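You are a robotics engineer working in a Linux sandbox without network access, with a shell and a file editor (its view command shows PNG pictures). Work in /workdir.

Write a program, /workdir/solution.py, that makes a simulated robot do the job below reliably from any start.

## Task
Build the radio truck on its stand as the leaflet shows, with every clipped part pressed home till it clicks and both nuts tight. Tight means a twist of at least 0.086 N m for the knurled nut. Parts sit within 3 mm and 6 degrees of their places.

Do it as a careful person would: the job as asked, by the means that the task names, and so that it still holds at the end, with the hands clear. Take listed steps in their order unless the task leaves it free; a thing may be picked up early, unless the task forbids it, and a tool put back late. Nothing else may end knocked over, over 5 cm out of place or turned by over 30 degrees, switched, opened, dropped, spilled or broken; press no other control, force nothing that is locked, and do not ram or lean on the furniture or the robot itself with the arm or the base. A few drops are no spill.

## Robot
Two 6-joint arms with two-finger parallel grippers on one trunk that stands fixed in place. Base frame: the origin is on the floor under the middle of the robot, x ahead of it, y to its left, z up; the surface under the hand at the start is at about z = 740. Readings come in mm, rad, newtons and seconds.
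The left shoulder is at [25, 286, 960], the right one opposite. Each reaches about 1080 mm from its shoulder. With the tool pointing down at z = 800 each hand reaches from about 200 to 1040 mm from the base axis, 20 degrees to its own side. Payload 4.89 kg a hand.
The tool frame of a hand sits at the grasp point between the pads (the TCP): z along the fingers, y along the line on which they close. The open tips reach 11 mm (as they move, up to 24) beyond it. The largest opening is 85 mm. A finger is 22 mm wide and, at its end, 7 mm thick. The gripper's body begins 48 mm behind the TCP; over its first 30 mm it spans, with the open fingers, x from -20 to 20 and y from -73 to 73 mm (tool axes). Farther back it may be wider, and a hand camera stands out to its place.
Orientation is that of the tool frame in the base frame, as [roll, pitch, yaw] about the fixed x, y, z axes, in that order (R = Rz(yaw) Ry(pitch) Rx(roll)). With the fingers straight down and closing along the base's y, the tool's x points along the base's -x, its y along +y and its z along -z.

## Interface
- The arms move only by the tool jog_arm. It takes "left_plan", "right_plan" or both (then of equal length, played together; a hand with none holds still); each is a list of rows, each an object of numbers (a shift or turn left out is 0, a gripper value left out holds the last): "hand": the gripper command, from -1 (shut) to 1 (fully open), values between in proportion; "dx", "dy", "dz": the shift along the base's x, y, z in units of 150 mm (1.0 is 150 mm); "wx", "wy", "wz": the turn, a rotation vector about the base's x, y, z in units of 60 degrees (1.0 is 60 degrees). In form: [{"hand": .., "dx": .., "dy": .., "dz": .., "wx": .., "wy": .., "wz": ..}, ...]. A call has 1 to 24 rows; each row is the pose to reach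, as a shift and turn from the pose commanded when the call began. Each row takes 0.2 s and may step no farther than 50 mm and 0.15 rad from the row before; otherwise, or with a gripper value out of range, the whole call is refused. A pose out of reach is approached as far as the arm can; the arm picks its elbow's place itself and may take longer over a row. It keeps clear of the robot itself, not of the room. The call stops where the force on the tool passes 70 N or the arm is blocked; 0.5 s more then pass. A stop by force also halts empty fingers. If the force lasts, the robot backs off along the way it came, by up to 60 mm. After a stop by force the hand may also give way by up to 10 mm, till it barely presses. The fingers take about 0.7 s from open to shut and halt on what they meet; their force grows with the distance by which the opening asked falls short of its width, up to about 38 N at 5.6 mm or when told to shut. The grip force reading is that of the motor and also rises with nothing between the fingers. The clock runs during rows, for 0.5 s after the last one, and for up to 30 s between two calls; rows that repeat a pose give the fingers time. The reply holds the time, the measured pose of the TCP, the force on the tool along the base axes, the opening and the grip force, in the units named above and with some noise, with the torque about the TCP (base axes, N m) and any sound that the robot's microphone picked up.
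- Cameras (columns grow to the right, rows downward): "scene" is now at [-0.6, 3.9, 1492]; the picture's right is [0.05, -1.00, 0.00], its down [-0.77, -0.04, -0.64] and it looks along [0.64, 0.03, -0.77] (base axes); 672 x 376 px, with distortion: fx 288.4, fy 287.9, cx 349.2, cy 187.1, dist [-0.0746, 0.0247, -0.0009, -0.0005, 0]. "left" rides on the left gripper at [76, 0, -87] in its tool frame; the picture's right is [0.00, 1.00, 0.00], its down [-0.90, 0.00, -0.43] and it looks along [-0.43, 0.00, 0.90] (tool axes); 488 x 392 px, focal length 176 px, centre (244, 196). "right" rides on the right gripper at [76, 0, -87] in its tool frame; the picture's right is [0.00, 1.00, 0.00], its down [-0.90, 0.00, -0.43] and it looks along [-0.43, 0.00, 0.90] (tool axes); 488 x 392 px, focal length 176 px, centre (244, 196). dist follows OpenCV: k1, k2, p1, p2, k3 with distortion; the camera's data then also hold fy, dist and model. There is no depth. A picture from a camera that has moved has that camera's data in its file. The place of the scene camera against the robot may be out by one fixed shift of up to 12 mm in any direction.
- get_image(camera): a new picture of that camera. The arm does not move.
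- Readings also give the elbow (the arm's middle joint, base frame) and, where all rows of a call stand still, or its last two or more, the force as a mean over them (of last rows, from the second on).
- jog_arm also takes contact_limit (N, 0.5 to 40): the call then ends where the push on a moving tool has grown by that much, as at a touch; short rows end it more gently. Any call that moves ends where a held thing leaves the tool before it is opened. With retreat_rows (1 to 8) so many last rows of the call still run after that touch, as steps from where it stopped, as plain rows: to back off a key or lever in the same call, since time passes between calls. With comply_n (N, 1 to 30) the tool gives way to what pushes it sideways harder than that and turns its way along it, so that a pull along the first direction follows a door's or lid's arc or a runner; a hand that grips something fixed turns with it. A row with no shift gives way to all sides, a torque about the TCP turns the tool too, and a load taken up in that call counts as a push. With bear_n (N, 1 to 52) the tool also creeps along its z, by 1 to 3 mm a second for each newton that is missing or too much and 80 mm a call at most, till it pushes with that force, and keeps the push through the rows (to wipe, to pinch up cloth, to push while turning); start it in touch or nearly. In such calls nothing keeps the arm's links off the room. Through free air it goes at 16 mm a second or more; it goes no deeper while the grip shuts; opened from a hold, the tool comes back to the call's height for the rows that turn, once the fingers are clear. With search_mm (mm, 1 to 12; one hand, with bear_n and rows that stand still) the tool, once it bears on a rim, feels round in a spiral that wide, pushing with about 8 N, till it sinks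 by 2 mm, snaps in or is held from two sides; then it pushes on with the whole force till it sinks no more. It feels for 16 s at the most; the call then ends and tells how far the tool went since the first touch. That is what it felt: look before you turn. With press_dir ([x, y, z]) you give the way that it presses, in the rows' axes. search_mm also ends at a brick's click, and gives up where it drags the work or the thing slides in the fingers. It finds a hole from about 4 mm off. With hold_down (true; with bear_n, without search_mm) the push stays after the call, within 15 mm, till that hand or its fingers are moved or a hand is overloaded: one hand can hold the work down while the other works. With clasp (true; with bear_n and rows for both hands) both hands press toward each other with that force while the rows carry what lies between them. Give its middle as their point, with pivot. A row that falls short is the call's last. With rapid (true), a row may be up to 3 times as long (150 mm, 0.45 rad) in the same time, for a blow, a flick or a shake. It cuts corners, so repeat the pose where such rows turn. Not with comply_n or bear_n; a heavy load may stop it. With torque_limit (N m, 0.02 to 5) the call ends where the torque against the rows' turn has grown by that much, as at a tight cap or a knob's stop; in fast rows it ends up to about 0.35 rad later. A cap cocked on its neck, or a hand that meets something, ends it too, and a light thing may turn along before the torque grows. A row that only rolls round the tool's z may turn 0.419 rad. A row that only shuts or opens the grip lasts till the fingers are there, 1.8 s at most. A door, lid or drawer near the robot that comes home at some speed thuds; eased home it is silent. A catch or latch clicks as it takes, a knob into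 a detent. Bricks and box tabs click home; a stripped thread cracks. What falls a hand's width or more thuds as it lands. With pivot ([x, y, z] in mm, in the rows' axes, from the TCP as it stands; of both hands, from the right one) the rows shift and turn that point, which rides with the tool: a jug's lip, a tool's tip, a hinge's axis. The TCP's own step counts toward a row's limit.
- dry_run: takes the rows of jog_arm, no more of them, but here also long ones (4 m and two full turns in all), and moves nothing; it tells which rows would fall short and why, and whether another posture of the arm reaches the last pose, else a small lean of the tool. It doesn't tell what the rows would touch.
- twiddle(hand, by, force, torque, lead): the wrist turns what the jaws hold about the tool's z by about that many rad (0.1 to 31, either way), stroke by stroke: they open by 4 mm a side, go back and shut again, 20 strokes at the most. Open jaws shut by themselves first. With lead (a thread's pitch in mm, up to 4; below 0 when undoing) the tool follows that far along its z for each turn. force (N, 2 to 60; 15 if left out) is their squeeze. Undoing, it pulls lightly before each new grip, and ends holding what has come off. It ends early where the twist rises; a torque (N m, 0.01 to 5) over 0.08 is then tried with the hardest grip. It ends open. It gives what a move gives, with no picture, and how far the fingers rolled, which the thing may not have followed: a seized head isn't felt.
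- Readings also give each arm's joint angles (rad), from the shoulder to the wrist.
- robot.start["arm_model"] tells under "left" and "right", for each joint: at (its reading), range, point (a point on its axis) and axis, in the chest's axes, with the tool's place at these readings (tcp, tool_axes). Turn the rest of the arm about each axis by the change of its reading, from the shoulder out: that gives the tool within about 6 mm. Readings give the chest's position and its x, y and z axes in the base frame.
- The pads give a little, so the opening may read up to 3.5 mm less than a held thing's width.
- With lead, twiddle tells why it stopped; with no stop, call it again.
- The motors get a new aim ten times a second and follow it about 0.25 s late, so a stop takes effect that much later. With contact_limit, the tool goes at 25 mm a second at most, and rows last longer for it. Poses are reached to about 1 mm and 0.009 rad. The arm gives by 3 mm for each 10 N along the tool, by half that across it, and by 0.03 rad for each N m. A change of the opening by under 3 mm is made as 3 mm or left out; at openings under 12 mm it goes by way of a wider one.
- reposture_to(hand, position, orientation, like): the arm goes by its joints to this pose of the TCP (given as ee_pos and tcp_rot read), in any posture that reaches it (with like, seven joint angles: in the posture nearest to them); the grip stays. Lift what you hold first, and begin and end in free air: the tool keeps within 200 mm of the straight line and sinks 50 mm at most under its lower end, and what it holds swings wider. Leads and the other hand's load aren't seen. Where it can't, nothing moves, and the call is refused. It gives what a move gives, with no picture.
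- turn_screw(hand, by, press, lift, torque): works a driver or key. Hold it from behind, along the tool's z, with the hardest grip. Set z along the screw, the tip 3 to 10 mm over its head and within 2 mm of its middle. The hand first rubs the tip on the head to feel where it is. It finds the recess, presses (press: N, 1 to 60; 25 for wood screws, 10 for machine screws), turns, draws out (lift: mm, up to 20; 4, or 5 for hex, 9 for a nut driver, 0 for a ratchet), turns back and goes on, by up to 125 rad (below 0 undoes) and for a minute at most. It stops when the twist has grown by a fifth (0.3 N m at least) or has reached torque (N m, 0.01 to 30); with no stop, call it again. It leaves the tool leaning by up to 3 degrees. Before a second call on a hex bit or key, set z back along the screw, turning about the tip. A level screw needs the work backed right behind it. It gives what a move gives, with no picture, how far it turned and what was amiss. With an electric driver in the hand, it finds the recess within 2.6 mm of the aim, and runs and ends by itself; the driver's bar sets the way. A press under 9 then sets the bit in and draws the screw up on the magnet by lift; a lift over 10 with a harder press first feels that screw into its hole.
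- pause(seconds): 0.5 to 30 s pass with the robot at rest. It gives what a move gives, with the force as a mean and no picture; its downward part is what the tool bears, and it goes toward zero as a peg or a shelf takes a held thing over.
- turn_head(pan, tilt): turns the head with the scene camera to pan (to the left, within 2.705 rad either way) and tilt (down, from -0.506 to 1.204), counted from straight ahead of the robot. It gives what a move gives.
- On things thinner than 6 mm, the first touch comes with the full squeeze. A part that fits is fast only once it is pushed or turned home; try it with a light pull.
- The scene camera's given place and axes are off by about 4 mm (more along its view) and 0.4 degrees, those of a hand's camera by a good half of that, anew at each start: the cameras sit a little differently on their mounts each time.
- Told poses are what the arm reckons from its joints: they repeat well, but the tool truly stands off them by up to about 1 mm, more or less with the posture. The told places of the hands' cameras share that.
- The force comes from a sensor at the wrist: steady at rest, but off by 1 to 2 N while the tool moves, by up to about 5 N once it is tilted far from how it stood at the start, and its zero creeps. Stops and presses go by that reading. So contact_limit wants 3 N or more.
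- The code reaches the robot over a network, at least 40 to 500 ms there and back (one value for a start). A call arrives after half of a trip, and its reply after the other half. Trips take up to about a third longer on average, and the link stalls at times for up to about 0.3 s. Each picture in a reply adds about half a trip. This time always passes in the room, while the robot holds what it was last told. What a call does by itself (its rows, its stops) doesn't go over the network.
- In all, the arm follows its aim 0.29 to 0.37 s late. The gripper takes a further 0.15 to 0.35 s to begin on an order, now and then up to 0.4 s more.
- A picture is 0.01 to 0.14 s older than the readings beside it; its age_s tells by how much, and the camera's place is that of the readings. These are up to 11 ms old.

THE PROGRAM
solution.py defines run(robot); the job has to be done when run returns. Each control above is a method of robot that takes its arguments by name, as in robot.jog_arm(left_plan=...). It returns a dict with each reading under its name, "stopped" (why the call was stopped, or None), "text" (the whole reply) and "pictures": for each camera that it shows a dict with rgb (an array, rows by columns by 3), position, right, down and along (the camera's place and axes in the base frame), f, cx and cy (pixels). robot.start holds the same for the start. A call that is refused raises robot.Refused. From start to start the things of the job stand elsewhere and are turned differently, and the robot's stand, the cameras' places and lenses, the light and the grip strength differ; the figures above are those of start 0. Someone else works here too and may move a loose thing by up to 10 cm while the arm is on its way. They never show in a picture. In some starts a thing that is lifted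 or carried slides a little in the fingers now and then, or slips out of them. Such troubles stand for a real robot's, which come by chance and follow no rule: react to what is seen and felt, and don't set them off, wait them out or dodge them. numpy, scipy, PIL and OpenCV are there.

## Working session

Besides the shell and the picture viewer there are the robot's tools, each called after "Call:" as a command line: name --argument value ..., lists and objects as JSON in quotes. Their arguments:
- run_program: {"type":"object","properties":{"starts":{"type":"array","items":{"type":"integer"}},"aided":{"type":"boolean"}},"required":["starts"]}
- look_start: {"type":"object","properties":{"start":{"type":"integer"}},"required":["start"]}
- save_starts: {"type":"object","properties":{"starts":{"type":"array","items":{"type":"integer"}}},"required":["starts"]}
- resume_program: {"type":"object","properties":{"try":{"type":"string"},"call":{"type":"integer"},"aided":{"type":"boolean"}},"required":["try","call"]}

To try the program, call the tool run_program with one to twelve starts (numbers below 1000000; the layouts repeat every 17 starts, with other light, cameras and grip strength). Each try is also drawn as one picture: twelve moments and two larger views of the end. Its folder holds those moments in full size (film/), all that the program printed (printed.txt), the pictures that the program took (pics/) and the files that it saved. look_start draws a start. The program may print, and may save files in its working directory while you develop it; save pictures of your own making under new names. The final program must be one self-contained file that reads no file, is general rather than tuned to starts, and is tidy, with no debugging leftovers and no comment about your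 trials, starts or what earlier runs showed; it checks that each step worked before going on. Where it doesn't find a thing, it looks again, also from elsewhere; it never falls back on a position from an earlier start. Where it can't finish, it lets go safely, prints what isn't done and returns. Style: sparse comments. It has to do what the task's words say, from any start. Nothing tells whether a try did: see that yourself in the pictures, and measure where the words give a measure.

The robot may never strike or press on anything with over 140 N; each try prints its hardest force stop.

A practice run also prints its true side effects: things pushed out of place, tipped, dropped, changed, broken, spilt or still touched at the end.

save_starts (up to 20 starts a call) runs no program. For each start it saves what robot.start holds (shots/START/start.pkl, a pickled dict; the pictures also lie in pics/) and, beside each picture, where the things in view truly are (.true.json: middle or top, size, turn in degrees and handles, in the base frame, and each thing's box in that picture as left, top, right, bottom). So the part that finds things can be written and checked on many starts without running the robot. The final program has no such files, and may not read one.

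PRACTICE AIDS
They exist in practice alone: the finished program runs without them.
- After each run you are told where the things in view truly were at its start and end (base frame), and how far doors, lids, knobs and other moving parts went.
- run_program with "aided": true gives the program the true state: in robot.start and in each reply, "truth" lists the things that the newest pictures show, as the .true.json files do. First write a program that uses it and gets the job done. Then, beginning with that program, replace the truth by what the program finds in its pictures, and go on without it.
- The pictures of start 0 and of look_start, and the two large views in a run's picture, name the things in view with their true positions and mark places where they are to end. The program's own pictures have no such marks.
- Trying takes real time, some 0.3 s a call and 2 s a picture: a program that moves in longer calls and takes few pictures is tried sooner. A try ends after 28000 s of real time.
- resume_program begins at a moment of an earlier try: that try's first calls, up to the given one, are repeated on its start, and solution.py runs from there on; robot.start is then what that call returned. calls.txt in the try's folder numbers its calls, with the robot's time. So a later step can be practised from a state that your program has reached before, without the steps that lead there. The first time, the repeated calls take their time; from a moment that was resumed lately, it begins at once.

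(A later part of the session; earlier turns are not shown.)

```bash
cd /workdir; cat src/c_vision.py
```

```text
# ---------------------------------------------------------------- pictures

# Mean, spread and correlations of log red/green, log green/blue and log brightness, counted from those of the wood.
PALETTE = {
    WOOD: ((0.01, -0.01, -0.05), (0.04, 0.05, 0.25), (0.38, -0.14, -0.18)),
    BLACK: ((-0.12, -0.3, -0.71), (0.05, 0.09, 0.36), (0.73, -0.4, -0.41)),
    GREY: ((-0.15, -0.34, 0.02), (0.05, 0.08, 0.41), (0.75, 0, 0)),
    WHITE: ((-0.13, -0.27, 0.37), (0.04, 0.09, 0.32), (0.71, -0.38, -0.39)),
    RED: ((0.75, -0.14, -0.39), (0.22, 0.15, 0.45), (0.45, -0.62, -0.72)),
    ORANGE: ((0.4, 0.4, -0.22), (0.08, 0.16, 0.39), (0.76, -0.65, -0.62)),
    YELLOW: ((0.07, 0.7, -0.21), (0.06, 0.36, 0.38), (0.46, -0.57, -0.12)),
    GREEN: ((-0.6, 0.18, -0.5), (0.18, 0.13, 0.4), (0, -0.31, -0.71)),
    BLUE: ((-0.56, -0.71, -0.16), (0.16, 0.16, 0.33), (0.77, 0, -0.09)),
    PURPLE: ((0.15, -0.9, -0.14), (0.08, 0.2, 0.33), (-0.59, -0.31, -0.28)),
}
FULL = 100
CAMERA = shift(76, 0, -87) @ turn(EZ, 90) @ turn(EX, -25.5)


def sample(image, pixels):
    flat = pixels.astype(np.float32).reshape(-1, 2)
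    padded = np.resize(flat, (-(-len(flat) // 1024), 1024, 2))
    values = cv2.remap(image, padded, None, cv2.INTER_LINEAR)
    return values.reshape((-1,) + image.shape[2:])[:len(flat)].reshape(pixels.shape[:-1] + image.shape[2:])


class View:
    """A picture of a hand's camera. The mount is that camera's error of place, shared by all its views."""

    def __init__(self, picture, mount, tool, opening):
        axes = Rotation.from_matrix(np.stack([picture['right'], picture['down'], picture['along']], 1)).as_matrix()
        self.told = pose(tool[:3, 3], axes @ CAMERA[:3, :3].T) @ CAMERA
        self.mount, self.tool = mount, tool
        self.focal, self.centre = picture['f'], np.array([picture['cx'], picture['cy']]) - 0.5
        self.rgb = np.asarray(picture['rgb'])
        covered = np.zeros(self.rgb.shape[:2], np.uint8)
        for points, _ in gripper(round(opening)).pieces[:-3]:
            shape = cv2.convexHull((self.project(apply(tool, points)).clip(-999, 999) * 16).astype(np.int32))
            cv2.fillConvexPoly(covered, shape, 1, shift=4)
        covered[[0, -1]] = covered[:, [0, -1]] = 1
        self.free = 1 - cv2.dilate(covered, np.ones((3, 3), np.uint8))

    @property
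    def camera(self):
        return self.told @ nudged(np.eye(4), self.mount)

    def tones(self):
        return cv2.GaussianBlur(np.sqrt(self.rgb.astype(np.float32) + 6), (0, 0), 0.6)

    def pixels(self, local):
        return self.centre + self.focal * local[..., :2] / np.maximum(local[..., 2:], 1e-3)

    def project(self, points):
        return self.pixels(apply(inverse(self.camera), points))

    def cells(self, pixels):
        height, width = self.free.shape
        return (pixels[..., 1] + 0.5).clip(0, height - 1).astype(int) * width + (pixels[..., 0] + 0.5).clip(0, width - 1).astype(int)

    def sees(self, points):
        return self.free.ravel()[self.cells(self.project(points))] > 0

    def evidence(self):
        """For each colour and pixel: from -FULL (surely another colour) to FULL (surely this one); 0 where hidden."""
        shades = self.shades()
        odds = np.zeros((len(PALETTE), shades.shape[1]), np.float32)
        for colour, (mean, spread, (a, b, c)) in PALETTE.items():
            root = np.linalg.inv(np.linalg.cholesky(np.outer(spread, spread) * [[1, a, b], [a, 1, c], [b, c, 1]])).astype(np.float32)
            squares = ((root @ (shades - np.float32(mean)[:, None])) ** 2).sum(0)
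            odds[colour] = (1 + squares / 8) ** -5.5 * np.prod(root.diagonal())
        rest = odds[WOOD] + 0.01 * odds[1:].sum(0) + 0.1
        evidence = (odds - rest) / (odds + rest)
        evidence[BLACK] = 2 * odds[BLACK] / (odds[BLACK] + rest + 0.1 * odds[WHITE]) - 1
        return (np.vstack([evidence, evidence[GREY].clip(-0.3), 0 * rest, 0 * rest]) * self.free.ravel() * FULL).astype(np.int8)

    def shades(self):
        """The colour's tints against the wood of the whole picture, its brightness against the wood close by."""
        logs = np.log(cv2.GaussianBlur(self.rgb.astype(np.float32), (0, 0), 0.7) + 8).transpose(2, 0, 1)
        shades = np.stack([logs[0] - logs[1], logs[1] - logs[2], logs.mean(0)])
        wooden = (abs(shades[0] - 0.15) < 0.2) & (abs(shades[1] - 0.4) < 0.25) & (shades[2] > 3.6) & (self.free > 0)
        shades -= np.float32(np.median(shades[:, wooden], axis=1) if wooden.sum() > 500 else (0.14, 0.35, 4.8))[:, None, None]
        wooden = ((abs(shades[0]) < 0.1) & (abs(shades[1]) < 0.13) & (self.free > 0)).astype(np.float32)
        sums = cv2.resize(np.dstack([wooden * shades[2], wooden]), None, fx=1 / 8, fy=1 / 8, interpolation=cv2.INTER_AREA)
        sums = cv2.GaussianBlur(sums, (0, 0), 1.2) + 0.05 * cv2.GaussianBlur(sums, (0, 0), 5)
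        shades[2] -= cv2.resize(sums[..., 0] / (sums[..., 1] + 1e-3), self.free.shape[::-1])
        return shades.reshape(3, -1)

    def draw(self, solid, place, margin=0):
        """The pixels round a solid, and the colour and the face that it shows in each of them (-1: none)."""
        relative = inverse(place) @ self.camera
        corners = self.project(apply(place, solid.corners))
        low = np.floor(corners.min(0) - margin).clip(0, self.free.shape[::-1]).astype(int)
        high = np.ceil(corners.max(0) + margin + 1).clip(0, self.free.shape[::-1]).astype(int)
        pixels = np.stack(np.meshgrid(np.arange(low[0], high[0]), np.arange(low[1], high[1])), -1)
        rays = np.c_[(pixels.reshape(-1, 2) - self.centre) / self.focal, np.ones(pixels.size // 2)]
        faces = solid.cast(relative[:3, 3], rays @ relative[:3, :3].T)[1].reshape(pixels.shape[:2])
        return self.cells(pixels), np.where(faces < 0, -1, solid.colours[faces]), faces

    def explain(self, solid, place):
        """Takes a known thing out of the colour evidence."""
        cells, colours, _ = self.draw(solid, place, 2)
        if cells.size:
            matched = (colours >= 0) & (self.evidence[colours, cells] > -FULL / 2)
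            self.evidence[:, cells[cv2.dilate(matched.astype(np.uint8), np.ones((3, 3), np.uint8)) > 0]] = 0


def nearest_views(views, point, count):
    seeing = [view for view in views if view.sees(point + 12 * np.array([EX, -EX, EY, -EY])).all()]
    return sorted(seeing, key=lambda view: np.linalg.norm(view.camera[:3, 3] - point))[:count]


# ---------------------------------------------------------------- finding a pose by its colours

def likeness(solid, axes, places, views, count):
    """For many poses at once: the area (mm2) that has the right colour less the area that has not."""
    points, normals, colours = (values[:count] for values in solid.skin[:3])
    total = np.zeros(len(axes))
    for view in views:
        camera = view.camera
        turned = (camera[:3, :3].T @ axes).astype(np.float32)
        moved = ((places - camera[:3, 3]) @ camera[:3, :3]).astype(np.float32)
        local = points @ turned.transpose(0, 2, 1) + moved[:, None]
        facing = -np.einsum('hij,hi->hj', turned, moved) @ normals.T - (normals * points).sum(1)
        matches = view.evidence[colours, view.cells(view.pixels(local))]
        total += (facing.clip(0) * matches).sum(1) / np.linalg.norm(moved, axis=1)
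    return total * solid.skin[3] / (len(points) * FULL * len(views))


def settle(solid, axes, places, floor):
    """Lowers or raises the poses till they rest on the floor."""
    points = solid.skin[0][:120] @ axes.transpose(0, 2, 1) + places[:, None]
    return places + np.outer((floor(points) - points[..., 2]).max(1), EZ)


def climb(solid, axes, places, views, spread, floor=None, rounds=10):
    """Improves each pose by random steps that shrink; the spread gives their first size (mm, rad)."""
    tries = 48
    for size in np.geomspace(1, 0.2, rounds):
        steps = RANDOM.normal(size=(len(axes), tries, 6)) * spread * size
        steps[:, 0] = 0
        turned = rotation(steps[..., 3:].reshape(-1, 3)) @ axes.repeat(tries, 0)
        moved = (places + axes @ solid.middle).repeat(tries, 0) + steps[..., :3].reshape(-1, 3) - turned @ solid.middle
        scores = likeness(solid, turned, settle(solid, turned, moved, floor) if floor else moved, views, 160).reshape(-1, tries)
        step = np.take_along_axis(steps, np.argsort(-scores, 1)[:, :5, None], 1).mean(1)
        middles, axes = places + axes @ solid.middle + step[:, :3], rotation(step[:, 3:]) @ axes
        places = middles - axes @ solid.middle
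        places = settle(solid, axes, places, floor) if floor else places
    return axes, places, likeness(solid, axes, places, views, 500)


def search(solid, colour, ups, point, views, floor, tries=500, lean=1.0):
    """The best pose for each side that may lie upward, of a solid that covers this point; best first."""
    flat = np.array([swing(up, EZ) for up in ups]).repeat(tries, 0)
    axes = rotation(RANDOM.normal(size=(len(flat), 3)) * (0.12, 0.12, 0) * lean) @ rotation(np.outer(RANDOM.uniform(0, 2 * np.pi, len(flat)), EZ)) @ flat
    anchors = RANDOM.choice(solid.skin[0][solid.skin[2] == colour], len(flat))
    anchors += RANDOM.uniform(size=(len(flat), 1)) ** 2 * (solid.middle - anchors)
    places = settle(solid, axes, point - np.einsum('hij,hj->hi', axes, anchors), floor)
    scores = likeness(solid, axes, places, views, 60).reshape(len(ups), tries)
    seeds = (np.argsort(-scores, 1)[:, :2] + tries * np.arange(len(ups))[:, None]).ravel()
    stride, twist = 1 + solid.radius / 20, min(0.25, 0.05 + 4 / solid.radius)
    axes, places, scores = climb(solid, axes[seeds], places[seeds], views, (stride, stride, 0, twist * lean, twist * lean, twist), floor)
    return [(scores[i], pose(places[i], axes[i])) for i in np.argsort(-scores)]


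def blobs(colour, grid, views, size, count, allowed=True):
    """The points of a grid (3 mm) where the views agree most on a patch of this colour and size."""
    total, weight = np.zeros(grid.shape[:2], np.float32), np.full(grid.shape[:2], 0.2, np.float32)
    for view in views:
        local = apply(inverse(view.camera), grid).astype(np.float32)
        cells = view.cells(view.pixels(local))
        nearness = view.free.ravel()[cells] * (9e4 / (local ** 2).sum(-1)).clip(0, 2) ** 2
        total, weight = total + nearness * view.evidence[colour, cells] / FULL, weight + nearness
    agreed = (total / weight + 0.5).clip(0)
    agreed = (cv2.GaussianBlur(agreed, (0, 0), size / 9) - 0.8 * cv2.GaussianBlur(agreed, (0, 0), size / 3)) * allowed
    width = 2 * int(size / 3) + 1
    peaks = np.argwhere((agreed == cv2.dilate(agreed, np.ones((width, width), np.uint8))) & (agreed > 0.08))
    return [grid[i, j] for i, j in sorted(peaks, key=lambda peak: -agreed[tuple(peak)])[:count]]


def agreement(solid, place, views):
    """The shares of a solid's picture that match in colour, and of its rim that wrongly have its main colour."""
    inside, outside = [], []
    for view in views:
        cells, colours, _ = view.draw(solid, place, 4)
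        if (colours >= 0).any():
            shown = (view.free.ravel()[cells] > 0)
            away = cv2.distanceTransform((colours < 0).astype(np.uint8), cv2.DIST_L2, 3)
            inside.append(view.evidence[colours, cells][shown & (colours >= 0) & (colours < ANY)])
            outside.append(view.evidence[np.bincount(colours[colours >= 0]).argmax(), cells][shown & (away > 1.5) & (away < 4)])
    inside, outside = np.concatenate(inside + [[0]]), np.concatenate(outside + [[0]])
    return float(inside.mean() / FULL), float(outside.clip(0).mean() / FULL)


def holes_seen(solid, place, views, dark):
    """From -1 to 1: whether the holes and slots that should show are so much darker than the face round them."""
    total = 0.0
    for view in views:
        cells, colours, faces = view.draw(solid, place)
        holes = (colours == HOLE) & (view.free.ravel()[cells] > 0)
        if holes.any():
            level = solid.planes[faces, :3] @ solid.planes[np.bincount(faces[holes]).argmax(), :3] > 0.9
            around = (cv2.dilate(holes.astype(np.uint8), np.ones((5, 5), np.uint8)) > 0) & (colours >= 0) & level & ~holes
            shades = np.log(view.tones.reshape(-1, 3)[cells]).mean(2) * 2
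            contrast = shades[around].mean() - shades[holes].mean() if around.any() else dark
            total += min(holes.sum() / 10, 1) * np.clip(contrast / dark - 1, -1, 1)
    return total / len(views)


# ---------------------------------------------------------------- refining a pose by its edges

Edges = collections.namedtuple('Edges', 'points local slope offset weight length strength')
Fit = collections.namedtuple('Fit', 'place support length')


def find_edges(solid, place, view, reach, screens=()):
    """Looks across each edge of the solid, within reach pixels, for the edge in the picture."""
    relative = inverse(view.camera) @ place
    points, across, length, _ = solid.outline(inverse(relative)[:3, 3], 0.3)
    local = apply(relative, points)
    pixels = view.pixels(local)
    normal = (view.pixels(apply(relative, points + across * 0.1)) - pixels) / 0.1
    length, normal = np.minimum(length * np.linalg.norm(normal, axis=1) / 3, 1), unit(normal)
    shown = local[:, 2] > 20
    for side in (-reach, 0, reach) if solid is not PADS else ():
        shown &= view.free.ravel()[view.cells(pixels + side * normal)] > 0
    for screen, screen_place in screens:
        eye = apply(inverse(screen_place), view.camera[:3, 3])
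        shown[shown] = screen.cast(eye, apply(inverse(screen_place) @ place, points[shown]) - eye)[0] > 0.99
    if shown.sum() < 3:
        return None
    points, local, pixels, normal, length = (values[shown] for values in (points, local, pixels, normal, length))
    steps = np.arange(-reach - 1, reach + 1.01, 0.5)
    lines = pixels[:, None] + normal[:, None] * steps[:, None]
    profile = sum(sample(view.tones, lines + normal[:, None, ::-1] * (side, -side)) for side in (-0.8, 0, 0.8)) / 3
    contrast, steps = np.linalg.norm(profile[:, 2:] - profile[:, :-2], axis=2), steps[1:-1]
    peaks = (contrast[:, 1:-1] >= contrast[:, 2:]) & (contrast[:, 1:-1] > contrast[:, :-2])
    rows, common, width = np.arange(len(points)), np.zeros(len(points)), min(reach, 3)
    if reach > width:
        # From far off, the edges first vote on a shift that they have in common.
        shifts = np.array([(u, v) for u in steps for v in steps if np.hypot(u, v) <= reach - 1])
        votes = length @ np.sqrt(contrast)[rows[:, None], np.rint(2 * (normal @ shifts.T - steps[0])).astype(int)]
        common, width = normal @ shifts[votes.argmax()], 2
    best = (peaks * contrast[:, 1:-1] * np.exp(-((steps[1:-1] - common[:, None]) / width) ** 2)).argmax(1)
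    before, peak, after = (contrast[rows, best + k] for k in range(3))
    strength = peaks[rows, best] * np.minimum(peak / 1.2, 1) ** 2
    offset = (steps[best + 1] + 0.25 * (before - after) / np.minimum(before - 2 * peak + after, -1e-6)) * peaks[rows, best]
    slope = np.c_[normal, -(normal * local[:, :2]).sum(1) / local[:, 2]] * view.focal / local[:, 2:]
    return Edges(points, local, slope, offset, strength * length / (1 + (3 * (offset - common) / width) ** 2), length, strength)


def refine(solid, place, views, spread=(20, 20, 20, 0.5, 0.5, 0.5), reaches=(4, 3, 3, 2, 2, 1.5), screens=(), calibrate=False,
           expected=None, frame=np.eye(3)):
    """The pose that lays the solid's edges on those in the views, and the share of them that then coincide, and their length.

    The spread tells how far (mm, rad; along the frame's axes) it may lie from the expected pose. To calibrate
    is to fit the mount of the views' camera as well, helped by the open fingers.
    """
    expected = place if expected is None else expected
    axes = np.kron(np.eye(2), frame)
    prior = np.zeros((12, 12))
    prior[:6, :6] = axes @ np.diag(np.array(spread, float) ** -2) @ axes.T
    prior[6:, 6:] = np.diag(np.repeat((3, 0.008) if calibrate else (1e-6, 1e-6), 3) ** -2)
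    for reach in reaches:
        matrix, vector = prior.copy(), -prior @ np.r_[difference(place, expected), views[0].mount * calibrate]
        found = [(view, edges) for view in views if (edges := find_edges(solid, place, view, reach, screens))]
        for view, edges in found:
            slope = edges.slope @ view.camera[:3, :3].T
            rows = np.c_[slope, np.cross(edges.points @ place[:3, :3].T, slope), -edges.slope, -np.cross(edges.local, edges.slope)]
            normal, pull = (rows.T * edges.weight) @ rows, (rows.T * edges.weight) @ edges.offset
            # Each view may itself be out of place by a fraction of a millimetre.
            give = normal[:, :3] @ np.linalg.inv(normal[:3, :3] + np.eye(3) / 0.25 ** 2)
            matrix, vector = matrix + normal - give @ normal[:3], vector + pull - give @ pull[:3]
        for view in views if calibrate else ():
            edges = find_edges(PADS, view.told @ inverse(CAMERA), view, reach)
            rows = -np.c_[edges.slope, np.cross(edges.local, edges.slope)]
            matrix[6:, 6:] += (rows.T * edges.weight) @ rows / len(views)
            vector[6:] += (rows.T * edges.weight) @ edges.offset / len(views)
        step = np.linalg.solve(matrix, vector)
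        place = nudged(place, step[:6])
        views[0].mount += step[6:] * calibrate
    length = sum(edges.length.sum() for _, edges in found) + 1e-6
    return Fit(place, sum(edges.length * np.sqrt(edges.strength) @ np.exp(-edges.offset ** 2) for _, edges in found) / length, length)
```

```bash
cd /workdir; cat src/e_scene.py src/g_find.py
```

```text
# ---------------------------------------------------------------- what stands where, and the ways between

class Thing:
    def __init__(self, kind, place):
        self.kind, self.solid, self.place = kind, SOLIDS[kind], place
        self.turns, self.examined = KINDS[kind].turns, False
        self.bumps, self.misses = [], 0

    @property
    def middle(self):
        return apply(self.place, self.solid.middle)

    def move_to(self, place):
        """Of the poses that look like this one, takes that nearest to the last."""
        self.place = max(place @ KINDS[self.kind].turns, key=lambda same: (same[:3, :3] * self.place[:3, :3]).sum())


def uprightness(thing):
    return (thing.place @ thing.turns)[:, 2, 2].max()


def levelled(place):
    return pose(place[:3, 3], swing(place[:3, 2], EZ) @ place[:3, :3])


class Scene:
    """The places of the room and of the stand's board are given by where the chassis belongs in them."""

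    def __init__(self, truck):
        self.set_up(truck)
        self.walls = room_solid((-260, 260), 175)
        self.loose, self.fitted, self.mistaken, self.busy_hand = [], {}, [], []
        self.fallen, self.stale = set(), False

    def set_up(self, truck):
        self.truck, self.table = truck, truck[2, 3] + TABLE
        self.room = self.board = levelled(truck)

    def floor(self, points):
        local = (points[..., :2] - self.board[:2, 3]) @ self.board[:2, :2]
        return self.table + (BOARD_TOP - TABLE) * ((local > BOARD_SPAN[0]) & (local < BOARD_SPAN[1])).all(-1)

    def relief(self, obstacles, centre, reach=90):
        """The height of all that stands round a point, as a function of points."""
        steps = np.arange(-reach, reach + 0.1, 1.5)
        origins = np.stack(np.meshgrid(centre[0] + steps, centre[1] + steps, [self.table + 160], indexing='ij'), -1).reshape(-1, 3)
        tops = self.floor(origins)
        for solid, place in obstacles:
            corners = apply(place, solid.corners)
            over = np.nonzero(((origins > corners.min(0)) & (origins < corners.max(0)))[:, :2].all(1))[0]
            depth, _ = solid.cast(apply(inverse(place), origins[over]), np.tile(-place[2, :3], (len(over), 1)))
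            tops[over] = np.maximum(tops[over], origins[over, 2] - depth)

        def height(points):
            cells = ((points[..., :2] - origins[0, :2]) / 1.5 + 0.5).astype(int)
            inside = ((cells >= 0) & (cells < len(steps))).all(-1)
            return np.where(inside, tops[(cells[..., 0] * len(steps) + cells[..., 1]) * inside], self.table)

        return height

    def deck(self):
        """The floor for what has fallen onto the truck."""
        return self.relief(self.built() + [(FIXTURES, self.board)], self.truck[:3, 3], 240)

    def over_truck(self, points):
        return (abs(apply(inverse(self.board), points)[..., :2]) < (150, 66)).all(-1)

    def on_truck(self, thing):
        return self.over_truck(thing.middle) and apply(thing.place, thing.solid.corners)[:, 2].min() > self.floor(thing.middle) + 8

    def built(self):
        """The truck so far; the places of fitted things count from the chassis."""
        return [(SOLIDS['chassis'], self.truck)] + [(thing.solid, self.truck @ thing.place) for thing in self.fitted.values()]

    def assembly(self):
        """The truck so far as one solid."""
        return Solid([(apply(inverse(self.truck) @ place, points), colour) for solid, place in self.built() for points, colour in solid.pieces], 3)

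    def obstacles(self, without=None):
        fixed = [(self.walls, self.room), (NEIGHBOURS, self.room), (FIXTURES, self.board)]
        return fixed + self.built() + self.busy_hand + [(thing.solid, thing.place) for thing in self.loose if thing is not without]

    def doubts(self, thing):
        """How often such a thing has been looked for here in vain."""
        return sum(other.kind == thing.kind and np.linalg.norm(other.middle - thing.middle) < 12 for other in self.mistaken)

    def round_about(self, thing):
        """What may hide a loose thing."""
        near = self.obstacles(thing)[2:]
        return [(solid, place) for solid, place in near if np.linalg.norm(apply(place, solid.middle) - thing.middle) < solid.radius + 90]


def top(solid, place):
    """No point of the solid lies higher than this."""
    return place[2, :3] @ solid.middle + abs(place[2, :3]) @ (solid.high - solid.middle) + place[2, 3]


def clearance(solid, place, obstacles, within=15.0):
    lowest = apply(place, solid.corners)[:, 2].min()
    for other, other_place in obstacles:
        if top(other, other_place) > lowest - within:
            within = gap(solid, place, other, other_place, within)
            if within < 0:
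                break
    return within


def arm_clearance(arm, tool, scene):
    """How far the forearm and wrist stay from everything, beyond a margin; negative out of reach."""
    joints = arm.solve(tool)
    if joints is None:
        return -99.0
    _, _, elbow, wrist, knuckle, flange = arm.chain(joints)[1]
    outward, last = unit(wrist - knuckle), flange - 100 * tool[:3, 2]
    balls = np.vstack([np.linspace(elbow, wrist, 5), elbow + 60 * outward, wrist + 25 * outward,
                       knuckle + 0.2 * (knuckle - last), last, last - 25 * tool[:3, 2], flange])
    tall = [(solid, place) for solid, place in scene.obstacles() if top(solid, place) > balls[:, 2].min() - 70]
    return min(solid.depth(apply(inverse(place), balls)).min() for solid, place in tall) - 56


def at_height(tool, height):
    return shift(z=max(0.0, height - tool[2, 3])) @ tool


def routes(start, goal, table):
    """Corners to pass: first straight up, across and down, ever higher; then detours through the open middle."""
    for height in [0] + list(table + np.arange(110, 420, 40)):
        yield [at_height(start, height), at_height(goal, height)]
    for _ in range(60):
        first, last = (shift(z=RANDOM.uniform(0, 120)) @ tool for tool in (start, goal))
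        near = (start, goal)[RANDOM.integers(2)]
        yield [first, pose((RANDOM.uniform(400, 650), near[1, 3] * RANDOM.uniform(0.3, 1), table + RANDOM.uniform(130, 330)), near[:3, :3]), last]


def find_way(arm, scene, goal, opening):
    """Poses that lead to the goal and keep the arm, the hand and its load clear; None where there are none."""
    carried = [(gripper(round(opening)), np.eye(4))] + ([(arm.load.thing.solid, arm.load.held)] if arm.load else [])
    obstacles = scene.obstacles()

    def room_at(tool):
        return min(clearance(solid, tool @ place, obstacles) for solid, place in carried)

    def passable(tool, margin):
        aside = [np.linalg.norm(tool[:2, 3] - end[:2, 3]) for end, _, _ in ends]
        lowest = min(apply(tool @ place, solid.corners)[:, 2].min() for solid, place in carried)
        if min(aside) > 40 and lowest < scene.table + 82:
            return False
        return room_at(tool) >= min([margin] + [room - 0.5 + away * margin / 80 for (_, room, _), away in zip(ends, aside)])

    ends = [(end, room_at(end), arm_clearance(arm, end, scene)) for end in (arm.aim, goal)]
    least = min(0, ends[0][2]) - 4
    for margin in (12, 4):
        for corners in routes(arm.aim, goal, scene.table):
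            try:
                way = [p for a, b in itertools.pairwise([arm.aim] + corners + [goal]) if not np.allclose(a, b) for p in arm.line(a, b)]
            except Trouble:
                continue
            between = [nudged(a, share * difference(b, a)) for a, b in itertools.pairwise([arm.aim] + way) for share in (1 / 3, 2 / 3, 1)]
            if all(passable(tool, margin) for tool in between) and all(arm_clearance(arm, tool, scene) > least for tool in way):
                return way or [goal]
    return None


# ---------------------------------------------------------------- finding the loose parts

CUBE = Rotation.create_group('O').as_matrix()
SLANTS = [unit(np.array(v, float)) for v in itertools.product((-1, 0, 1), repeat=3) if any(v)]
Finding = collections.namedtuple('Finding', 'place support length match merit')


def normalised(kind, place):
    """Of the poses in which a part looks the same, the most upright."""
    if kind in ('motor', 'geared axle', 'plain axle') and angle(abs(place[:3, 1]), EZ) > 5:
        x = unit(np.cross(place[:3, 1], EZ))
        return pose(place[:3, 3], np.c_[x, place[:3, 1], np.cross(x, place[:3, 1])])
    return max(place @ KINDS[kind].turns, key=lambda same: round(same[2, 2], 3))


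def find_leaflet(scene, views):
    near = [view for x in (-210, 210) for view in nearest_views(views, apply(scene.room, np.array([x, 190, TABLE])), 3)]
    fits = [refine(LEAFLET, scene.room @ shift(x, y), near, (15, 15, 0.3, 0.001, 0.001, 0.02), (6, 5, 4, 3, 2)) for x in range(-48, 49, 12) for y in (185, 197)]
    best = max(fits, key=lambda fit: fit.support)
    if best.support > 0.55:
        foot = apply(inverse(scene.room) @ best.place, np.array([(-214.0, -6, 0), (214, -6, 0)]))
        scene.walls = room_solid(foot[:, 0], foot[:, 1].min())
    note('leaflet', fmt(inverse(scene.room) @ best.place), best.support)


def bench_grid(scene, wide):
    """Points over the bench, and which of them a loose part may cover."""
    local = np.stack(np.meshgrid(np.arange(-592.0, 700 if wide else 480, 3), np.arange(-285.0, 340, 3), [TABLE + 8]), -1)[:, :, 0]
    flat = local.reshape(-1, 3)
    allowed = (scene.walls.depth(flat) > 0) & (NEIGHBOURS.depth(flat) > 0)
    return apply(scene.room, local), allowed.reshape(local.shape[:2])


def candidates(kind, count, scene, views, wide):
    """Places where a part of this kind may lie, likeliest first."""
    solid, found = SOLIDS[kind], []
    grid, allowed = bench_grid(scene, wide)
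    grounds = [(scene.floor, allowed & (abs(apply(inverse(scene.board), grid)[..., :2]) > (138, 34)).any(-1), 1)]
    if kind in scene.fallen:
        grounds.append((scene.deck(), scene.over_truck(grid), 2.5))
    for (floor, where, lean), (colour, side) in itertools.product(grounds, zip(KINDS[kind].colours, np.sort(solid.high - solid.low)[::2])):
        size = min(np.ptp(solid.skin[0][solid.skin[2] == colour], axis=0).min().clip(11), 30)
        grid[..., 2] = floor(grid) + min(side, 60) - min(size, side) / 2
        for point in blobs(colour, grid, views, size, count + 6, where):
            if near := nearest_views(views, point, 4):
                score, place = search(solid, colour, KINDS[kind].ups, point, near, floor, 3000 if kind == 'aerial' else 500, lean)[0]
                thing = Thing(kind, normalised(kind, place))
                found.append((score * (1 - 2 * agreement(solid, place, near)[1]) * 0.3 ** scene.doubts(thing), thing))
    distinct = []
    for merit, thing in sorted(found, key=lambda entry: -entry[0]):
        if merit > 0 and all(np.linalg.norm(thing.middle - other.middle) > solid.radius for other in distinct):
            distinct.append(thing)
    return distinct


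def take_stock(scene, views, wide):
    """Finds the parts that are not yet fitted, large ones first, so that small ones are not mistaken for pieces of them."""
    wanted = collections.Counter(step.kind for step in STEPS if step not in scene.fitted)
    standing = Thing('aerial', scene.board @ AERIAL_HOLDER)
    seen = refine(standing.solid, standing.place, nearest_views(views, standing.middle, 5), (2, 2, 1, 0.02, 0.02, 0.01), (3, 2, 1.5))
    note('standing aerial', round(seen.support, 2))
    scene.loose = [standing] if wanted['aerial'] and seen.support > 0.3 + 0.1 * scene.doubts(standing) else []
    wanted['aerial'] -= len(scene.loose)
    for view in views:
        for solid, place in scene.built() + [(thing.solid, thing.place) for thing in scene.loose]:
            view.explain(solid, place)
    for kind in KINDS:
        for thing in candidates(kind, wanted[kind], scene, views, wide)[:wanted[kind]] if wanted[kind] else ():
            scene.loose.append(thing)
            for view in views:
                view.explain(thing.solid, thing.place)


def laid_flat(thing, scene):
    """The pose with a face or a round side on the floor, if the thing is close to that."""
    solid, place = thing.solid, thing.place
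    sides = np.vstack([np.eye(3), -np.eye(3)]) @ place[:3, :3].T
    if thing.kind in ('nut', 'stopper'):
        sides = np.vstack([sides[2::3], unit(EZ - place[2, 2] * place[:3, 2])])
    up = sides[sides[:, 2].argmax()]
    flat = pose(thing.middle, swing(up, EZ) @ place[:3, :3]) @ pose(-solid.middle)
    drop = apply(flat, solid.corners)[:, 2].min() - scene.floor(thing.middle)
    return shift(z=-drop) @ flat if angle(up, EZ) < 5 + 200 / solid.radius and abs(drop) < 5 else None


def rested(thing, scene, views, screens):
    """The pose refined by its edges, and whether the part lies flat, which is then a further hint."""
    solid = thing.solid
    free = refine(solid, thing.place, views, (4, 4, 4, 0.15, 0.15, 0.3), screens=screens)
    for place in (free.place, thing.place):
        flat = laid_flat(Thing(thing.kind, normalised(thing.kind, place)), scene)
        if flat is not None:
            level = refine(solid, flat, views, (4, 4, 0.4, 0.002, 0.002, 0.3), screens=screens)
            if level.support > free.support - 0.02 - 1 / solid.radius:
                return level, True
    return free._replace(place=normalised(thing.kind, free.place)), False


def look_alikes(solid, place):
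    """The poses in which the solid fills about the same box."""
    size = solid.high - solid.low
    return [place @ pose(solid.middle, axes) @ pose(-solid.middle) for axes in CUBE if abs(abs(axes) @ size - size).max() < 3.3]


def alike(kind, first, second):
    middle = SOLIDS[kind].middle
    nearest = np.einsum('ij,hij->h', first[:3, :3], (second @ KINDS[kind].turns)[:, :3, :3]).max()
    return nearest > 1 + 2 * np.cos(0.2) and np.linalg.norm(apply(first, middle) - apply(second, middle)) < 2.5


def identify(thing, scene, views):
    """Tells from close views which way up and round the part lies."""
    solid, kind = thing.solid, KINDS[thing.kind]
    screens, floor = scene.round_about(thing), scene.deck() if scene.on_truck(thing) else scene.floor
    tried, findings = [], []

    def consider(places, anyway=False):
        for place in places:
            if anyway or not any(alike(thing.kind, place, other) for other in tried):
                fit, flat = rested(Thing(thing.kind, place), scene, views, screens)
                tried.extend([place, fit.place])
                match = np.subtract(*agreement(solid, fit.place, views))
                merit = 0.3 * match + 0.2 * holes_seen(solid, fit.place, views, 0.05 if thing.kind == 'receiver' else 0.15) + flat / solid.radius
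                findings.append(Finding(*fit, match, merit))
        length = np.mean([found.length for found in findings])
        return max(findings, key=lambda found: (found.support - 0.35) * found.length / length + found.merit)

    best = consider([thing.place])
    point = apply(thing.place, 20 * EZ) if thing.kind == 'aerial' else thing.middle
    for ups, tries, lean in ((kind.ups, 1000, 1), (SLANTS, 150, 2)):
        guesses = search(solid, kind.colours[0], ups, point, views, floor, tries, lean)
        best = consider([place for score, place in guesses[:5] if score > 0.7 * guesses[0][0]])
        best = consider(look_alikes(solid, best.place))
    for _ in range(6):
        best = consider([nudged(best.place, RANDOM.normal(size=6) * (1.2, 1.2, 1.2, 0.07, 0.07, 0.03))], True)
    return best


def convincing(thing, found, scene):
    """A place that stays the likeliest after more and more surveys is judged more leniently."""
    doubts = scene.doubts(thing)
    fitted = any(step.kind == thing.kind and distance(scene.truck @ step.seat, found.place) < 5 for step in scene.fitted)
    return not fitted and found.support > 0.45 - 0.04 * doubts and found.match > 0.15 - 0.07 * doubts
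```

```bash
cd /workdir; cat src/h_grasp.py src/i_look.py
```

```text
# ---------------------------------------------------------------- choosing a grasp

# The tool's pose counts from the part.
Grasp = collections.namedtuple('Grasp', 'tool width cost seats')
Plan = collections.namedtuple('Plan', 'arm grasp start end opening cost')
OFFSETS = list(itertools.product((0, 2, 4), np.arange(-7.5, 8, 2.5)))


def loosened(width, by=4.5):
    return min(max(width + by, 12.5), WIDEST)


@functools.cache
def grasps(kind):
    found = []
    for axis, width, point, depth, cost in KINDS[kind].pinches:
        for side, degrees, (less, slide) in itertools.product(BOTH, np.arange(0, 360, 7.5), OFFSETS):
            along = rotation(np.radians(degrees) * axis) @ (EX if axis[2] else -EZ)
            axes = np.c_[np.cross(side * axis, along), side * axis, along]
            tool = pose(point + axes @ (slide, 0, depth - less - finger_tip(width)), axes)
            found.append(Grasp(tool, width, cost + 0.4 * less + 0.2 * abs(slide) + 0.02 * slide ** 2, not cost))
    return found


@functools.cache
def hold_cost(kind, index):
    """What speaks against a grasp by itself: pads that hardly meet the part, or a hand that meets it elsewhere."""
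    tool, width = grasps(kind)[index][:2]
    pad = np.stack(np.meshgrid(np.arange(-10, 10.1), [width / 2 - 0.7], finger_tip(width) - np.arange(1, 30)), -1).reshape(-1, 3)
    area = min((SOLIDS[kind].depth(apply(tool, pad * (1, side, 1))) < 0).sum() for side in BOTH)
    return 30 / area if area >= 8 and gap(gripper(round(width + 3)), tool, SOLIDS[kind], np.eye(4)) > 0.5 else np.inf


@functools.cache
def hand_points(opening):
    hand = gripper(opening)
    return np.vstack([hand.probes[hand.probes[:, 2] > -12][::2], hand.corners[ConvexHull(hand.corners).vertices]])


def above(height, tools, opening):
    """For many poses of the tool at once, how far the hand stays above a relief."""
    points = hand_points(round(opening)) @ tools[:, :3, :3].transpose(0, 2, 1) + tools[:, None, :3, 3]
    return (points[..., 2] - height(points)).min(1)


def stance_cost(arm, tool, width, opening, scene, obstacles, retreat):
    """What speaks against gripping here and leaving along the retreat; infinite where the hand does not fit."""
    room = 5.0
    for back, spread in ((0, opening), (0, width), (12, opening), (30, opening), (55, opening)):
        room = clearance(gripper(round(spread)), pose(back * retreat) @ tool, obstacles, room)
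        if room < 0.4:
            return np.inf
    if arm_clearance(arm, tool, scene) < 0 or arm_clearance(arm, pose(45 * retreat + 45 * EZ) @ tool, scene) < 0:
        return np.inf
    return 2.5 / room + 0.1 * arm.solve(tool)[5] ** 2


def propped(solid, end, grasp):
    """A resting pose, tipped up on an edge so that the hand leans less; let go, the part falls back flat."""
    along, corners, middle = (end @ grasp.tool)[:3, 2], apply(end, solid.corners), apply(end, solid.middle)
    lowest, ahead = corners[:, 2].min(), unit(along * (1, 1, 0))
    footing = ((corners[corners[:, 2] < lowest + 0.5] - middle) @ ahead).max()
    tip = max(0, min(angle(along, -EZ) - 35, 0.45 * np.degrees(np.arctan2(footing, middle[2] - lowest))))
    tipped = pose(middle) @ turn(np.cross(EZ, ahead), tip) @ pose(-middle) @ end
    return shift(z=lowest - apply(tipped, solid.corners)[:, 2].min()) @ tipped


def best_end(arm, thing, grasp, scene, obstacles, ends, height, fall):
    """The cheapest of some end poses, and its cost. With a fall, the part may be let go from a little above them."""
    ends = np.array([propped(thing.solid, end, grasp) for end in ends]) if fall else ends
    tools = ends @ grasp.tool
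    room = above(height, tools, loosened(grasp.width))
    lifts = (1 - room).clip(0, fall)
    costs = [(stance_cost(arm, shift(z=lift) @ tool, grasp.width, loosened(grasp.width), scene, obstacles, EZ) + 0.4 * lift + RANDOM.uniform(0, fall / 5),
              shift(z=lift) @ end) for end, tool, lift, free in zip(ends, tools, lifts, room + lifts > 0) if free and tool[2, 2] < -0.55]
    return min([(np.inf, None)] + costs, key=lambda entry: entry[0])


def plan_move(arms, scene, thing, ends, seating, skew=0):
    """The best way to take a thing and to bring it to one of these poses at one place; None where there is none.

    With a skew, the hand leans toward the truck by so many degrees more than the thing, which follows as the jaws shut.
    """
    obstacles, kind = scene.obstacles(thing), thing.kind
    most_tilt, tilt_cost, fall = (56 if kind == 'aerial' else 26, 0.125, 0) if seating else (72, 0.04, 5)
    here, there = scene.relief(obstacles + thing.bumps, thing.middle), scene.relief(obstacles, apply(ends[0], thing.solid.middle))
    tools, widths, costs, seats = (np.array(column) for column in zip(*grasps(kind)))
    inward = turn(unit(np.cross(EZ, scene.truck[:3, 3] - thing.middle)), skew)
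    starts = pose(thing.middle) @ inward @ pose(-thing.middle) @ thing.place @ thing.turns
    first, last = (np.degrees(np.arccos((-places[:, 2, :3] @ tools[:, :3, 2].T).clip(-1, 1))) for places in (starts, ends[:1]))
    costs = np.where((first < 58) & (last < most_tilt) & (seats | (not seating)), costs + (first / 25) ** 2 + tilt_cost * last, np.inf)
    order = np.argsort(costs, None)[:np.isfinite(costs).sum()]

    def options():
        for chunk in range(0, len(order), 400):
            which, index = np.unravel_index(order[chunk:chunk + 400], costs.shape)
            free = np.zeros(len(index), bool)
            for width in set(widths[index]):
                same = widths[index] == width
                free[same] = above(here, starts[which[same]] @ tools[index[same]], loosened(width, 7)) > 0.3
            yield from ((costs[i, j], i, j) for i, j in zip(which[free], index[free]) if np.isfinite(hold_cost(kind, j)))

    @functools.cache
    def within_reach(arm, which, index):
        tool = starts[which] @ tools[index]
        return arm_clearance(arm, tool, scene) > 0 and arm_clearance(arm, shift(z=45) @ tool @ shift(z=-45), scene) > 0

    ending = functools.cache(lambda arm, index: best_end(arm, thing, grasps(kind)[index], scene, obstacles, ends, there, fall))
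    best, weighed = Plan(None, None, None, None, None, np.inf), 0
    for cost, which, index in options():
        if cost + 1.3 > best.cost or weighed > (150 if best.arm else 1000):
            break
        grasp = grasps(kind)[index]
        tool = starts[which] @ grasp.tool
        for arm in arms:
            total = cost + hold_cost(kind, index) + max(0, arm.side * (scene.truck[1, 3] - thing.middle[1])) / 100
            if total + 1 < best.cost and within_reach(arm, which, index - index % len(OFFSETS) + len(OFFSETS) // 2):
                weighed += 1
                for opening, price in ((loosened(grasp.width, 14), 0), (loosened(grasp.width, 7), 1.5)):
                    if total + price + 1 < best.cost and gap(gripper(round(opening)), tool, thing.solid, thing.place) > 1:
                        taking = total + price + stance_cost(arm, tool, grasp.width, opening, scene, obstacles + thing.bumps, -tool[:3, 2])
                        if taking + 0.5 < best.cost:
                            leaving, end = ending(arm, index)
                            best = min(best, Plan(arm, grasp, starts[which], end, opening, taking + leaving), key=lambda plan: plan.cost)
    return best if best.arm else None


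def seatings(step, scene):
    """The poses in which a part is in its seat."""
    same = [same for same in KINDS[step.kind].turns if same[2, 2] > 0.999]
    return scene.truck @ step.seat @ np.array(same[::1 + len(same) // 24])


def free_spots(scene, thing, up):
    """Open places on level ground, best first: for each, the poses there in which the thing has this side up."""
    corner, cell = np.array([-540, -270]), 3
    free = np.zeros((150, 340), np.uint8)
    free[1:-1, 1:-1] = 1
    cv2.rectangle(free, *((BOARD_SPAN - corner) // cell).tolist(), 0)
    outlines = [points for points, _ in FIXTURES.pieces[1:] + [box(165, 85, 1, ANY)]]
    outlines += [apply(inverse(scene.board) @ other.place, other.solid.corners) for other in scene.loose if other is not thing]
    for points in outlines:
        cv2.fillConvexPoly(free, cv2.convexHull(((points[:, :2] - corner) / cell).astype(np.int32)), 0)
    room = cv2.distanceTransform(free, cv2.DIST_L2, 5) * cell
    spots = np.stack(np.meshgrid(np.arange(-480, 430, 12), np.arange(-210, 150, 12)), -1).reshape(-1, 2)
    lying = np.array([turn(EZ, yaw) @ pose(axes=swing(up, EZ)) @ pose(-thing.solid.middle) for yaw in range(0, 360, 30)])

    def room_at(points):
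        cells = ((points - corner) / cell).astype(int).clip(0, np.array(free.shape[::-1]) - 1)
        return room[cells[..., 1], cells[..., 0]]

    margins = np.array([room_at(spots[:, None] + apply(place, thing.solid.skin[0][:150])[:, :2]).min(1) for place in lying])
    away = np.linalg.norm(spots - apply(inverse(scene.board), thing.middle)[:2], axis=1)
    merits = np.where(margins.max(0) > 10, np.minimum(margins.max(0), 50) - 0.04 * away - 0.05 * (abs(spots[:, 0]) - 330).clip(0), -np.inf)
    while np.isfinite(merits.max()):
        best = merits.argmax()
        base = apply(scene.board, np.r_[spots[best], 0])
        base[2] = scene.floor(base) - apply(lying[0], thing.solid.corners)[:, 2].min()
        yield pose(base, scene.board[:3, :3]) @ lying[margins[:, best] > max(10, 0.5 * min(margins[:, best].max(), 50))]
        merits[np.linalg.norm(spots - spots[best], axis=1) < 120] = -np.inf


def plan_put_down(arms, scene, thing):
    """A way to lay a thing in the open, as nearly upright as it can be turned in one go."""
    now = uprightness(thing)
    for skew, up in itertools.product((0, 14), sorted(KINDS[thing.kind].ups, key=lambda up: (-round(up[2], 2), -up @ thing.place[2, :3]))):
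        for ends in itertools.islice(free_spots(scene, thing, up), 2 if up[2] > now - 0.3 else 0):
            if plan := plan_move(arms, scene, thing, ends, False, skew):
                return plan
    return None


def in_the_way(step, scene):
    """The loose things that lie on the truck, or that a part which juts out over the chassis would cover or hem in."""
    solid, seat = SOLIDS[step.kind], scene.truck @ step.seat
    return [thing for thing in scene.loose if thing.kind != step.kind and (scene.on_truck(thing) or solid.high[1] > 36 and any(
        gap(thing.solid, shift(z=lift) @ thing.place, solid, seat, 30) < (28 if thing.solid.radius < 60 else 5) for lift in (0, 20, 40, 60)))]


def resting_place(arm, scene):
    """Where the thing in a hand can be laid down as it is held; None where there is no such place."""
    thing, held, width = arm.load
    thing.place, grasp = arm.aim @ held, Grasp(inverse(held), width, 0, False)
    obstacles = scene.obstacles()
    ups = [min(KINDS[thing.kind].turns[:, :3, :3] @ up, key=grasp.tool[:3, 2].dot) for up in KINDS[thing.kind].ups]
    for fall, up in itertools.product((5, 20), sorted(ups, key=grasp.tool[:3, 2].dot)):
        for ends in itertools.islice(free_spots(scene, thing, up), 4):
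            _, end = best_end(arm, thing, grasp, scene, obstacles, ends, scene.relief(obstacles, apply(ends[0], thing.solid.middle)), fall)
            if end is not None:
                return end
    return None


# ---------------------------------------------------------------- looking

MOST_SURVEYS = 16


def parking(arm):
    return upright((320, 350 * arm.side, 1100))


class Looker:
    def __init__(self, robot):
        self.sounds = set()
        self.arms = [Arm(robot, 'left', self.sounds), Arm(robot, 'right', self.sounds)]
        self.scene, self.surveys = None, 0

    def other(self, arm):
        return self.arms[arm is self.arms[0]]

    def park(self, arm):
        if distance(arm.aim, parking(arm)) > 5:
            self.go(arm, parking(arm), WIDEST)

    def travel(self, arm, goal, opening=None):
        self.park(self.other(arm))
        self.go(arm, goal, opening, 2)

    def go(self, arm, goal, opening=None, rest=0):
        way = find_way(arm, self.scene, goal, arm.opening if opening is None else opening)
        if way is None:
            raise Trouble(f'the {arm.name} arm has no clear way')
        if arm.follow(way, opening, rest):
            raise Trouble(f'the {arm.name} arm was stopped: {arm.stopped}')

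    def can_stand(self, arm, tool):
        return clearance(gripper(85), tool, self.scene.obstacles()) > 12 and arm_clearance(arm, tool, self.scene) > 5

    def look_from(self, arm, tool):
        self.travel(arm, tool, WIDEST)
        return arm.look()

    def tour(self, arm, stations):
        """A view from the first pose of each station at which the arm can stand."""
        tools = [next((tool for tool in station if self.can_stand(arm, tool)), None) for station in stations]
        return [self.look_from(arm, tool) for tool in tools if tool is not None]

    def find_truck(self):
        chassis = SOLIDS['chassis']
        table = 740.0
        grid = np.stack(np.meshgrid(np.arange(300, 950, 3.0), np.arange(-450, 450, 3.0), [table - TABLE]), -1)[:, :, 0]
        for x, y in ((480, 200), (400, 170), (560, 260)):
            for arm in self.arms:
                arm.move(at_height(arm.aim, table + 310), WIDEST)
                arm.move(upright((x, y * arm.side, table + 310)), rest=1)
            views = [arm.look() for arm in self.arms]
            places = [search(chassis, GREY, [EZ], point, views, lambda _: table - TABLE + chassis.low[2], 2000, 0)[0][1]
                      for point in blobs(GREY, grid, views, 60, 5)]
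            scores = [np.subtract(*agreement(chassis, place, views)) for place in places]
            if max(scores, default=0) > 0.5:
                place = places[np.argmax(scores)]
                return place if place[0, 1] > 0 else place @ turn(EZ, 180)
        raise Trouble('the chassis is not to be seen')

    def round_truck(self, arm):
        stations = ((-140, 20, 180), (-85, 28, 165), (-30, 0, 260), (25, 15, 185), (80, 28, 165), (135, 0, 200))
        return self.tour(arm, [[viewpoint(self.scene.truck[:3, 3], arm.side * (yaw - less * np.sign(yaw)), tilt, height + more)
                                for more in (0, 60) for less in (0, 15, 30)] for yaw, tilt, height in stations])

    def over_bench(self, arm, varied, wide):
        stations = []
        for row, y in enumerate((-95, 55, 205)):
            for x in (90, 245, 400, 555)[:3 + wide][::1 - 2 * (row % 2)]:
                dx, dy, yaw = RANDOM.uniform(-50, 50, 3) * varied
                stations.append([pose(apply(self.scene.room, np.array([share * dx - arm.side * x, y + share * dy, height]))) @
                                 turn(EX, lean * arm.side) @ turn(EZ, share * yaw) @ DOWN
                                 for height in (165, 210) for share in (1, 0) for lean in (0, 10, 20)])
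        return self.tour(arm, stations)

    def calibrate(self, arm, views):
        """Views of the chassis from all round place both it and the camera on its mount."""
        def best_of(guesses, reaches):
            fits = []
            for place, mount in guesses:
                arm.mount[:] = (*mount, 0, 0, 0)
                place = pose((*place[:2, 3], self.scene.table - TABLE), levelled(place)[:3, :3])
                fit = refine(SOLIDS['chassis'], place, views, (9, 9, 0.7, 0.001, 0.001, 0.1), reaches + (4, 3, 3, 2, 2, 2, 1.5), calibrate=True)
                fits.append((fit, arm.mount.copy()))
            return max(fits, key=lambda entry: entry[0].support)

        rough, mount = best_of([(self.scene.truck @ turn(EZ, yaw), (0, 0, z)) for yaw in (0, -2.5, 2.5) for z in (0, -6, 6)], (9, 9, 7, 6, 5))
        rough, mount = best_of([(rough.place @ turn(EZ, yaw), mount[:3]) for yaw in (0, 180)], (7, 5))
        best, arm.mount[:] = best_of([(rough.place, mount[:3] + change) for change in itertools.product((0, -2.5, 2.5), (0, -2.5, 2.5), (0, -4, 4))], (5,))
        self.scene.set_up(best.place)
        note('calibrated', arm.name, fmt(best.place), round(best.support, 2), arm.mount * [1, 1, 1, 57, 57, 57])

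    def follow_truck(self, views):
        """Finds the truck again, should its stand have been shifted."""
        scene, assembly = self.scene, self.scene.assembly()
        best = Fit(scene.truck, 0, 0)
        for x, y in sorted(itertools.product(range(-48, 49, 12), repeat=2), key=np.linalg.norm):
            if best.support < 0.42:
                fit = refine(assembly, scene.truck @ shift(x, y), views[::2], (9, 9, 0.3, 0.001, 0.001, 0.05), (9, 7, 5, 3, 2, 1.5))
                best = max(best, fit, key=lambda fit: fit.support)
        note('followed truck', difference(best.place, scene.truck) * [1, 1, 1, 57, 57, 57], round(best.support, 2))
        if best.support > 0.35:
            scene.truck = best.place
            scene.board = levelled(best.place) if distance(best.place, scene.board) > 3 else scene.board

    def survey(self, wide=False):
        scene, views, first = self.scene, [], not self.surveys
        if self.surveys > MOST_SURVEYS:
            raise Stuck('parts go missing again and again')
        for arm in self.arms[::-1]:
            near = self.round_truck(arm)
            if first:
                self.calibrate(arm, near)
            elif not views:
                self.follow_truck(near)
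            views += near + self.over_bench(arm, not first, wide)
        if first:
            scene.room = scene.board = levelled(refine(FIXTURES, scene.board, views, (0.3, 0.3, 0.1, 0.001, 0.001, 0.01), screens=scene.built()).place)
            find_leaflet(scene, views)
        take_stock(scene, views, wide)
        self.surveys, scene.stale = self.surveys + 1, False
        note('SURVEY', views[0].index, views[-1].index, [(t.kind, apply(inverse(self.scene.room), t.middle).round().astype(int).tolist()) for t in self.scene.loose])

    def viewpoints(self, arm, thing):
        """Up to three poses that show a thing from close by and from well apart."""
        yaws, tilts, asides, mores = np.array(list(itertools.product(range(-180, 180, 15), (22, 10, 0), (0, -30, 30), (0, 45)))).T
        tools = [viewpoint(thing.middle, yaw, tilt, 135 + 0.6 * thing.solid.radius + more, aside) for yaw, tilt, aside, more in zip(yaws, tilts, asides, mores)]
        eyes = np.array([apply(tool, CAMERA[:3, 3]) for tool in tools])
        sights, screens = unit(eyes - thing.middle), self.scene.round_about(thing)
        costs = 0.5 * (22 - tilts) + 0.4 * abs(asides) + 0.4 * mores + 0.05 * abs(yaws + 20 * arm.side) + RANDOM.uniform(0, 3, len(tools))
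        marks = apply(thing.place, thing.solid.skin[0][:40])

        @functools.cache
        def hindrance(index):
            if not self.can_stand(arm, tools[index]):
                return np.inf
            hidden = [solid.cast(apply(inverse(place), eyes[index]), (marks - eyes[index]) @ place[:3, :3])[0] < 0.98 for solid, place in screens]
            return 60 * np.any(hidden, axis=0).mean()

        chosen, apart = [], np.full(len(tools), 60.0)
        for _ in range(3):
            possible = (index for index in np.argsort(costs - apart) if apart[index] > 15 and np.isfinite(hindrance(index)))
            best = min(itertools.islice(possible, 20), key=lambda index: costs[index] - apart[index] + hindrance(index), default=None)
            if best is not None:
                chosen.append(tools[best])
                apart = np.minimum(apart, np.degrees(np.arccos((sights @ sights[best]).clip(-1, 1))))
        chosen.sort(key=lambda tool: arm.solve(tool)[5])
        return chosen if arm.joints[5] < 0 else chosen[::-1]

    def close_views(self, thing):
        for arm in sorted(self.arms, key=lambda arm: arm.side * (self.scene.truck[1, 3] - thing.middle[1])):
            if len(tools := self.viewpoints(arm, thing)) > 1:
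                return [self.look_from(arm, tool) for tool in tools]
        raise Trouble(f'the {thing.kind} lies where it cannot be seen well')

    def examine(self, thing):
        """Tells whether the thing is there, and notes exactly how it and its close neighbours lie."""
        scene = self.scene
        if not thing.examined:
            views = self.close_views(thing)
            found = identify(thing, scene, views)
            note('examine', thing.kind, [v.index for v in views], fmt(inverse(scene.room) @ found.place), f's{found.support:.2f} m{found.match:.2f}', 'moved', round(np.linalg.norm(thing.middle - Thing(thing.kind, found.place).middle), 1))
            if convincing(thing, found, scene):
                thing.move_to(found.place)
                thing.examined = True
                for other in scene.loose:
                    if not other.examined and gap(thing.solid, thing.place, other.solid, other.place, 45) < 45:
                        if convincing(other, found := identify(other, scene, views), scene):
                            other.move_to(found.place)
            else:
                scene.mistaken.append(thing)
                scene.loose.remove(thing)
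        return thing.examined

    def locate(self, kind):
        for attempt in range(6):
            if attempt:
                self.survey(wide=attempt > 1)
            things = [thing for thing in self.scene.loose if thing.kind == kind]
            if things and self.examine(best := max(things, key=lambda thing: round(uprightness(thing), 1) + 0.01 * thing.examined)):
                return best
        raise Stuck(f'the {kind} is not to be found')
```

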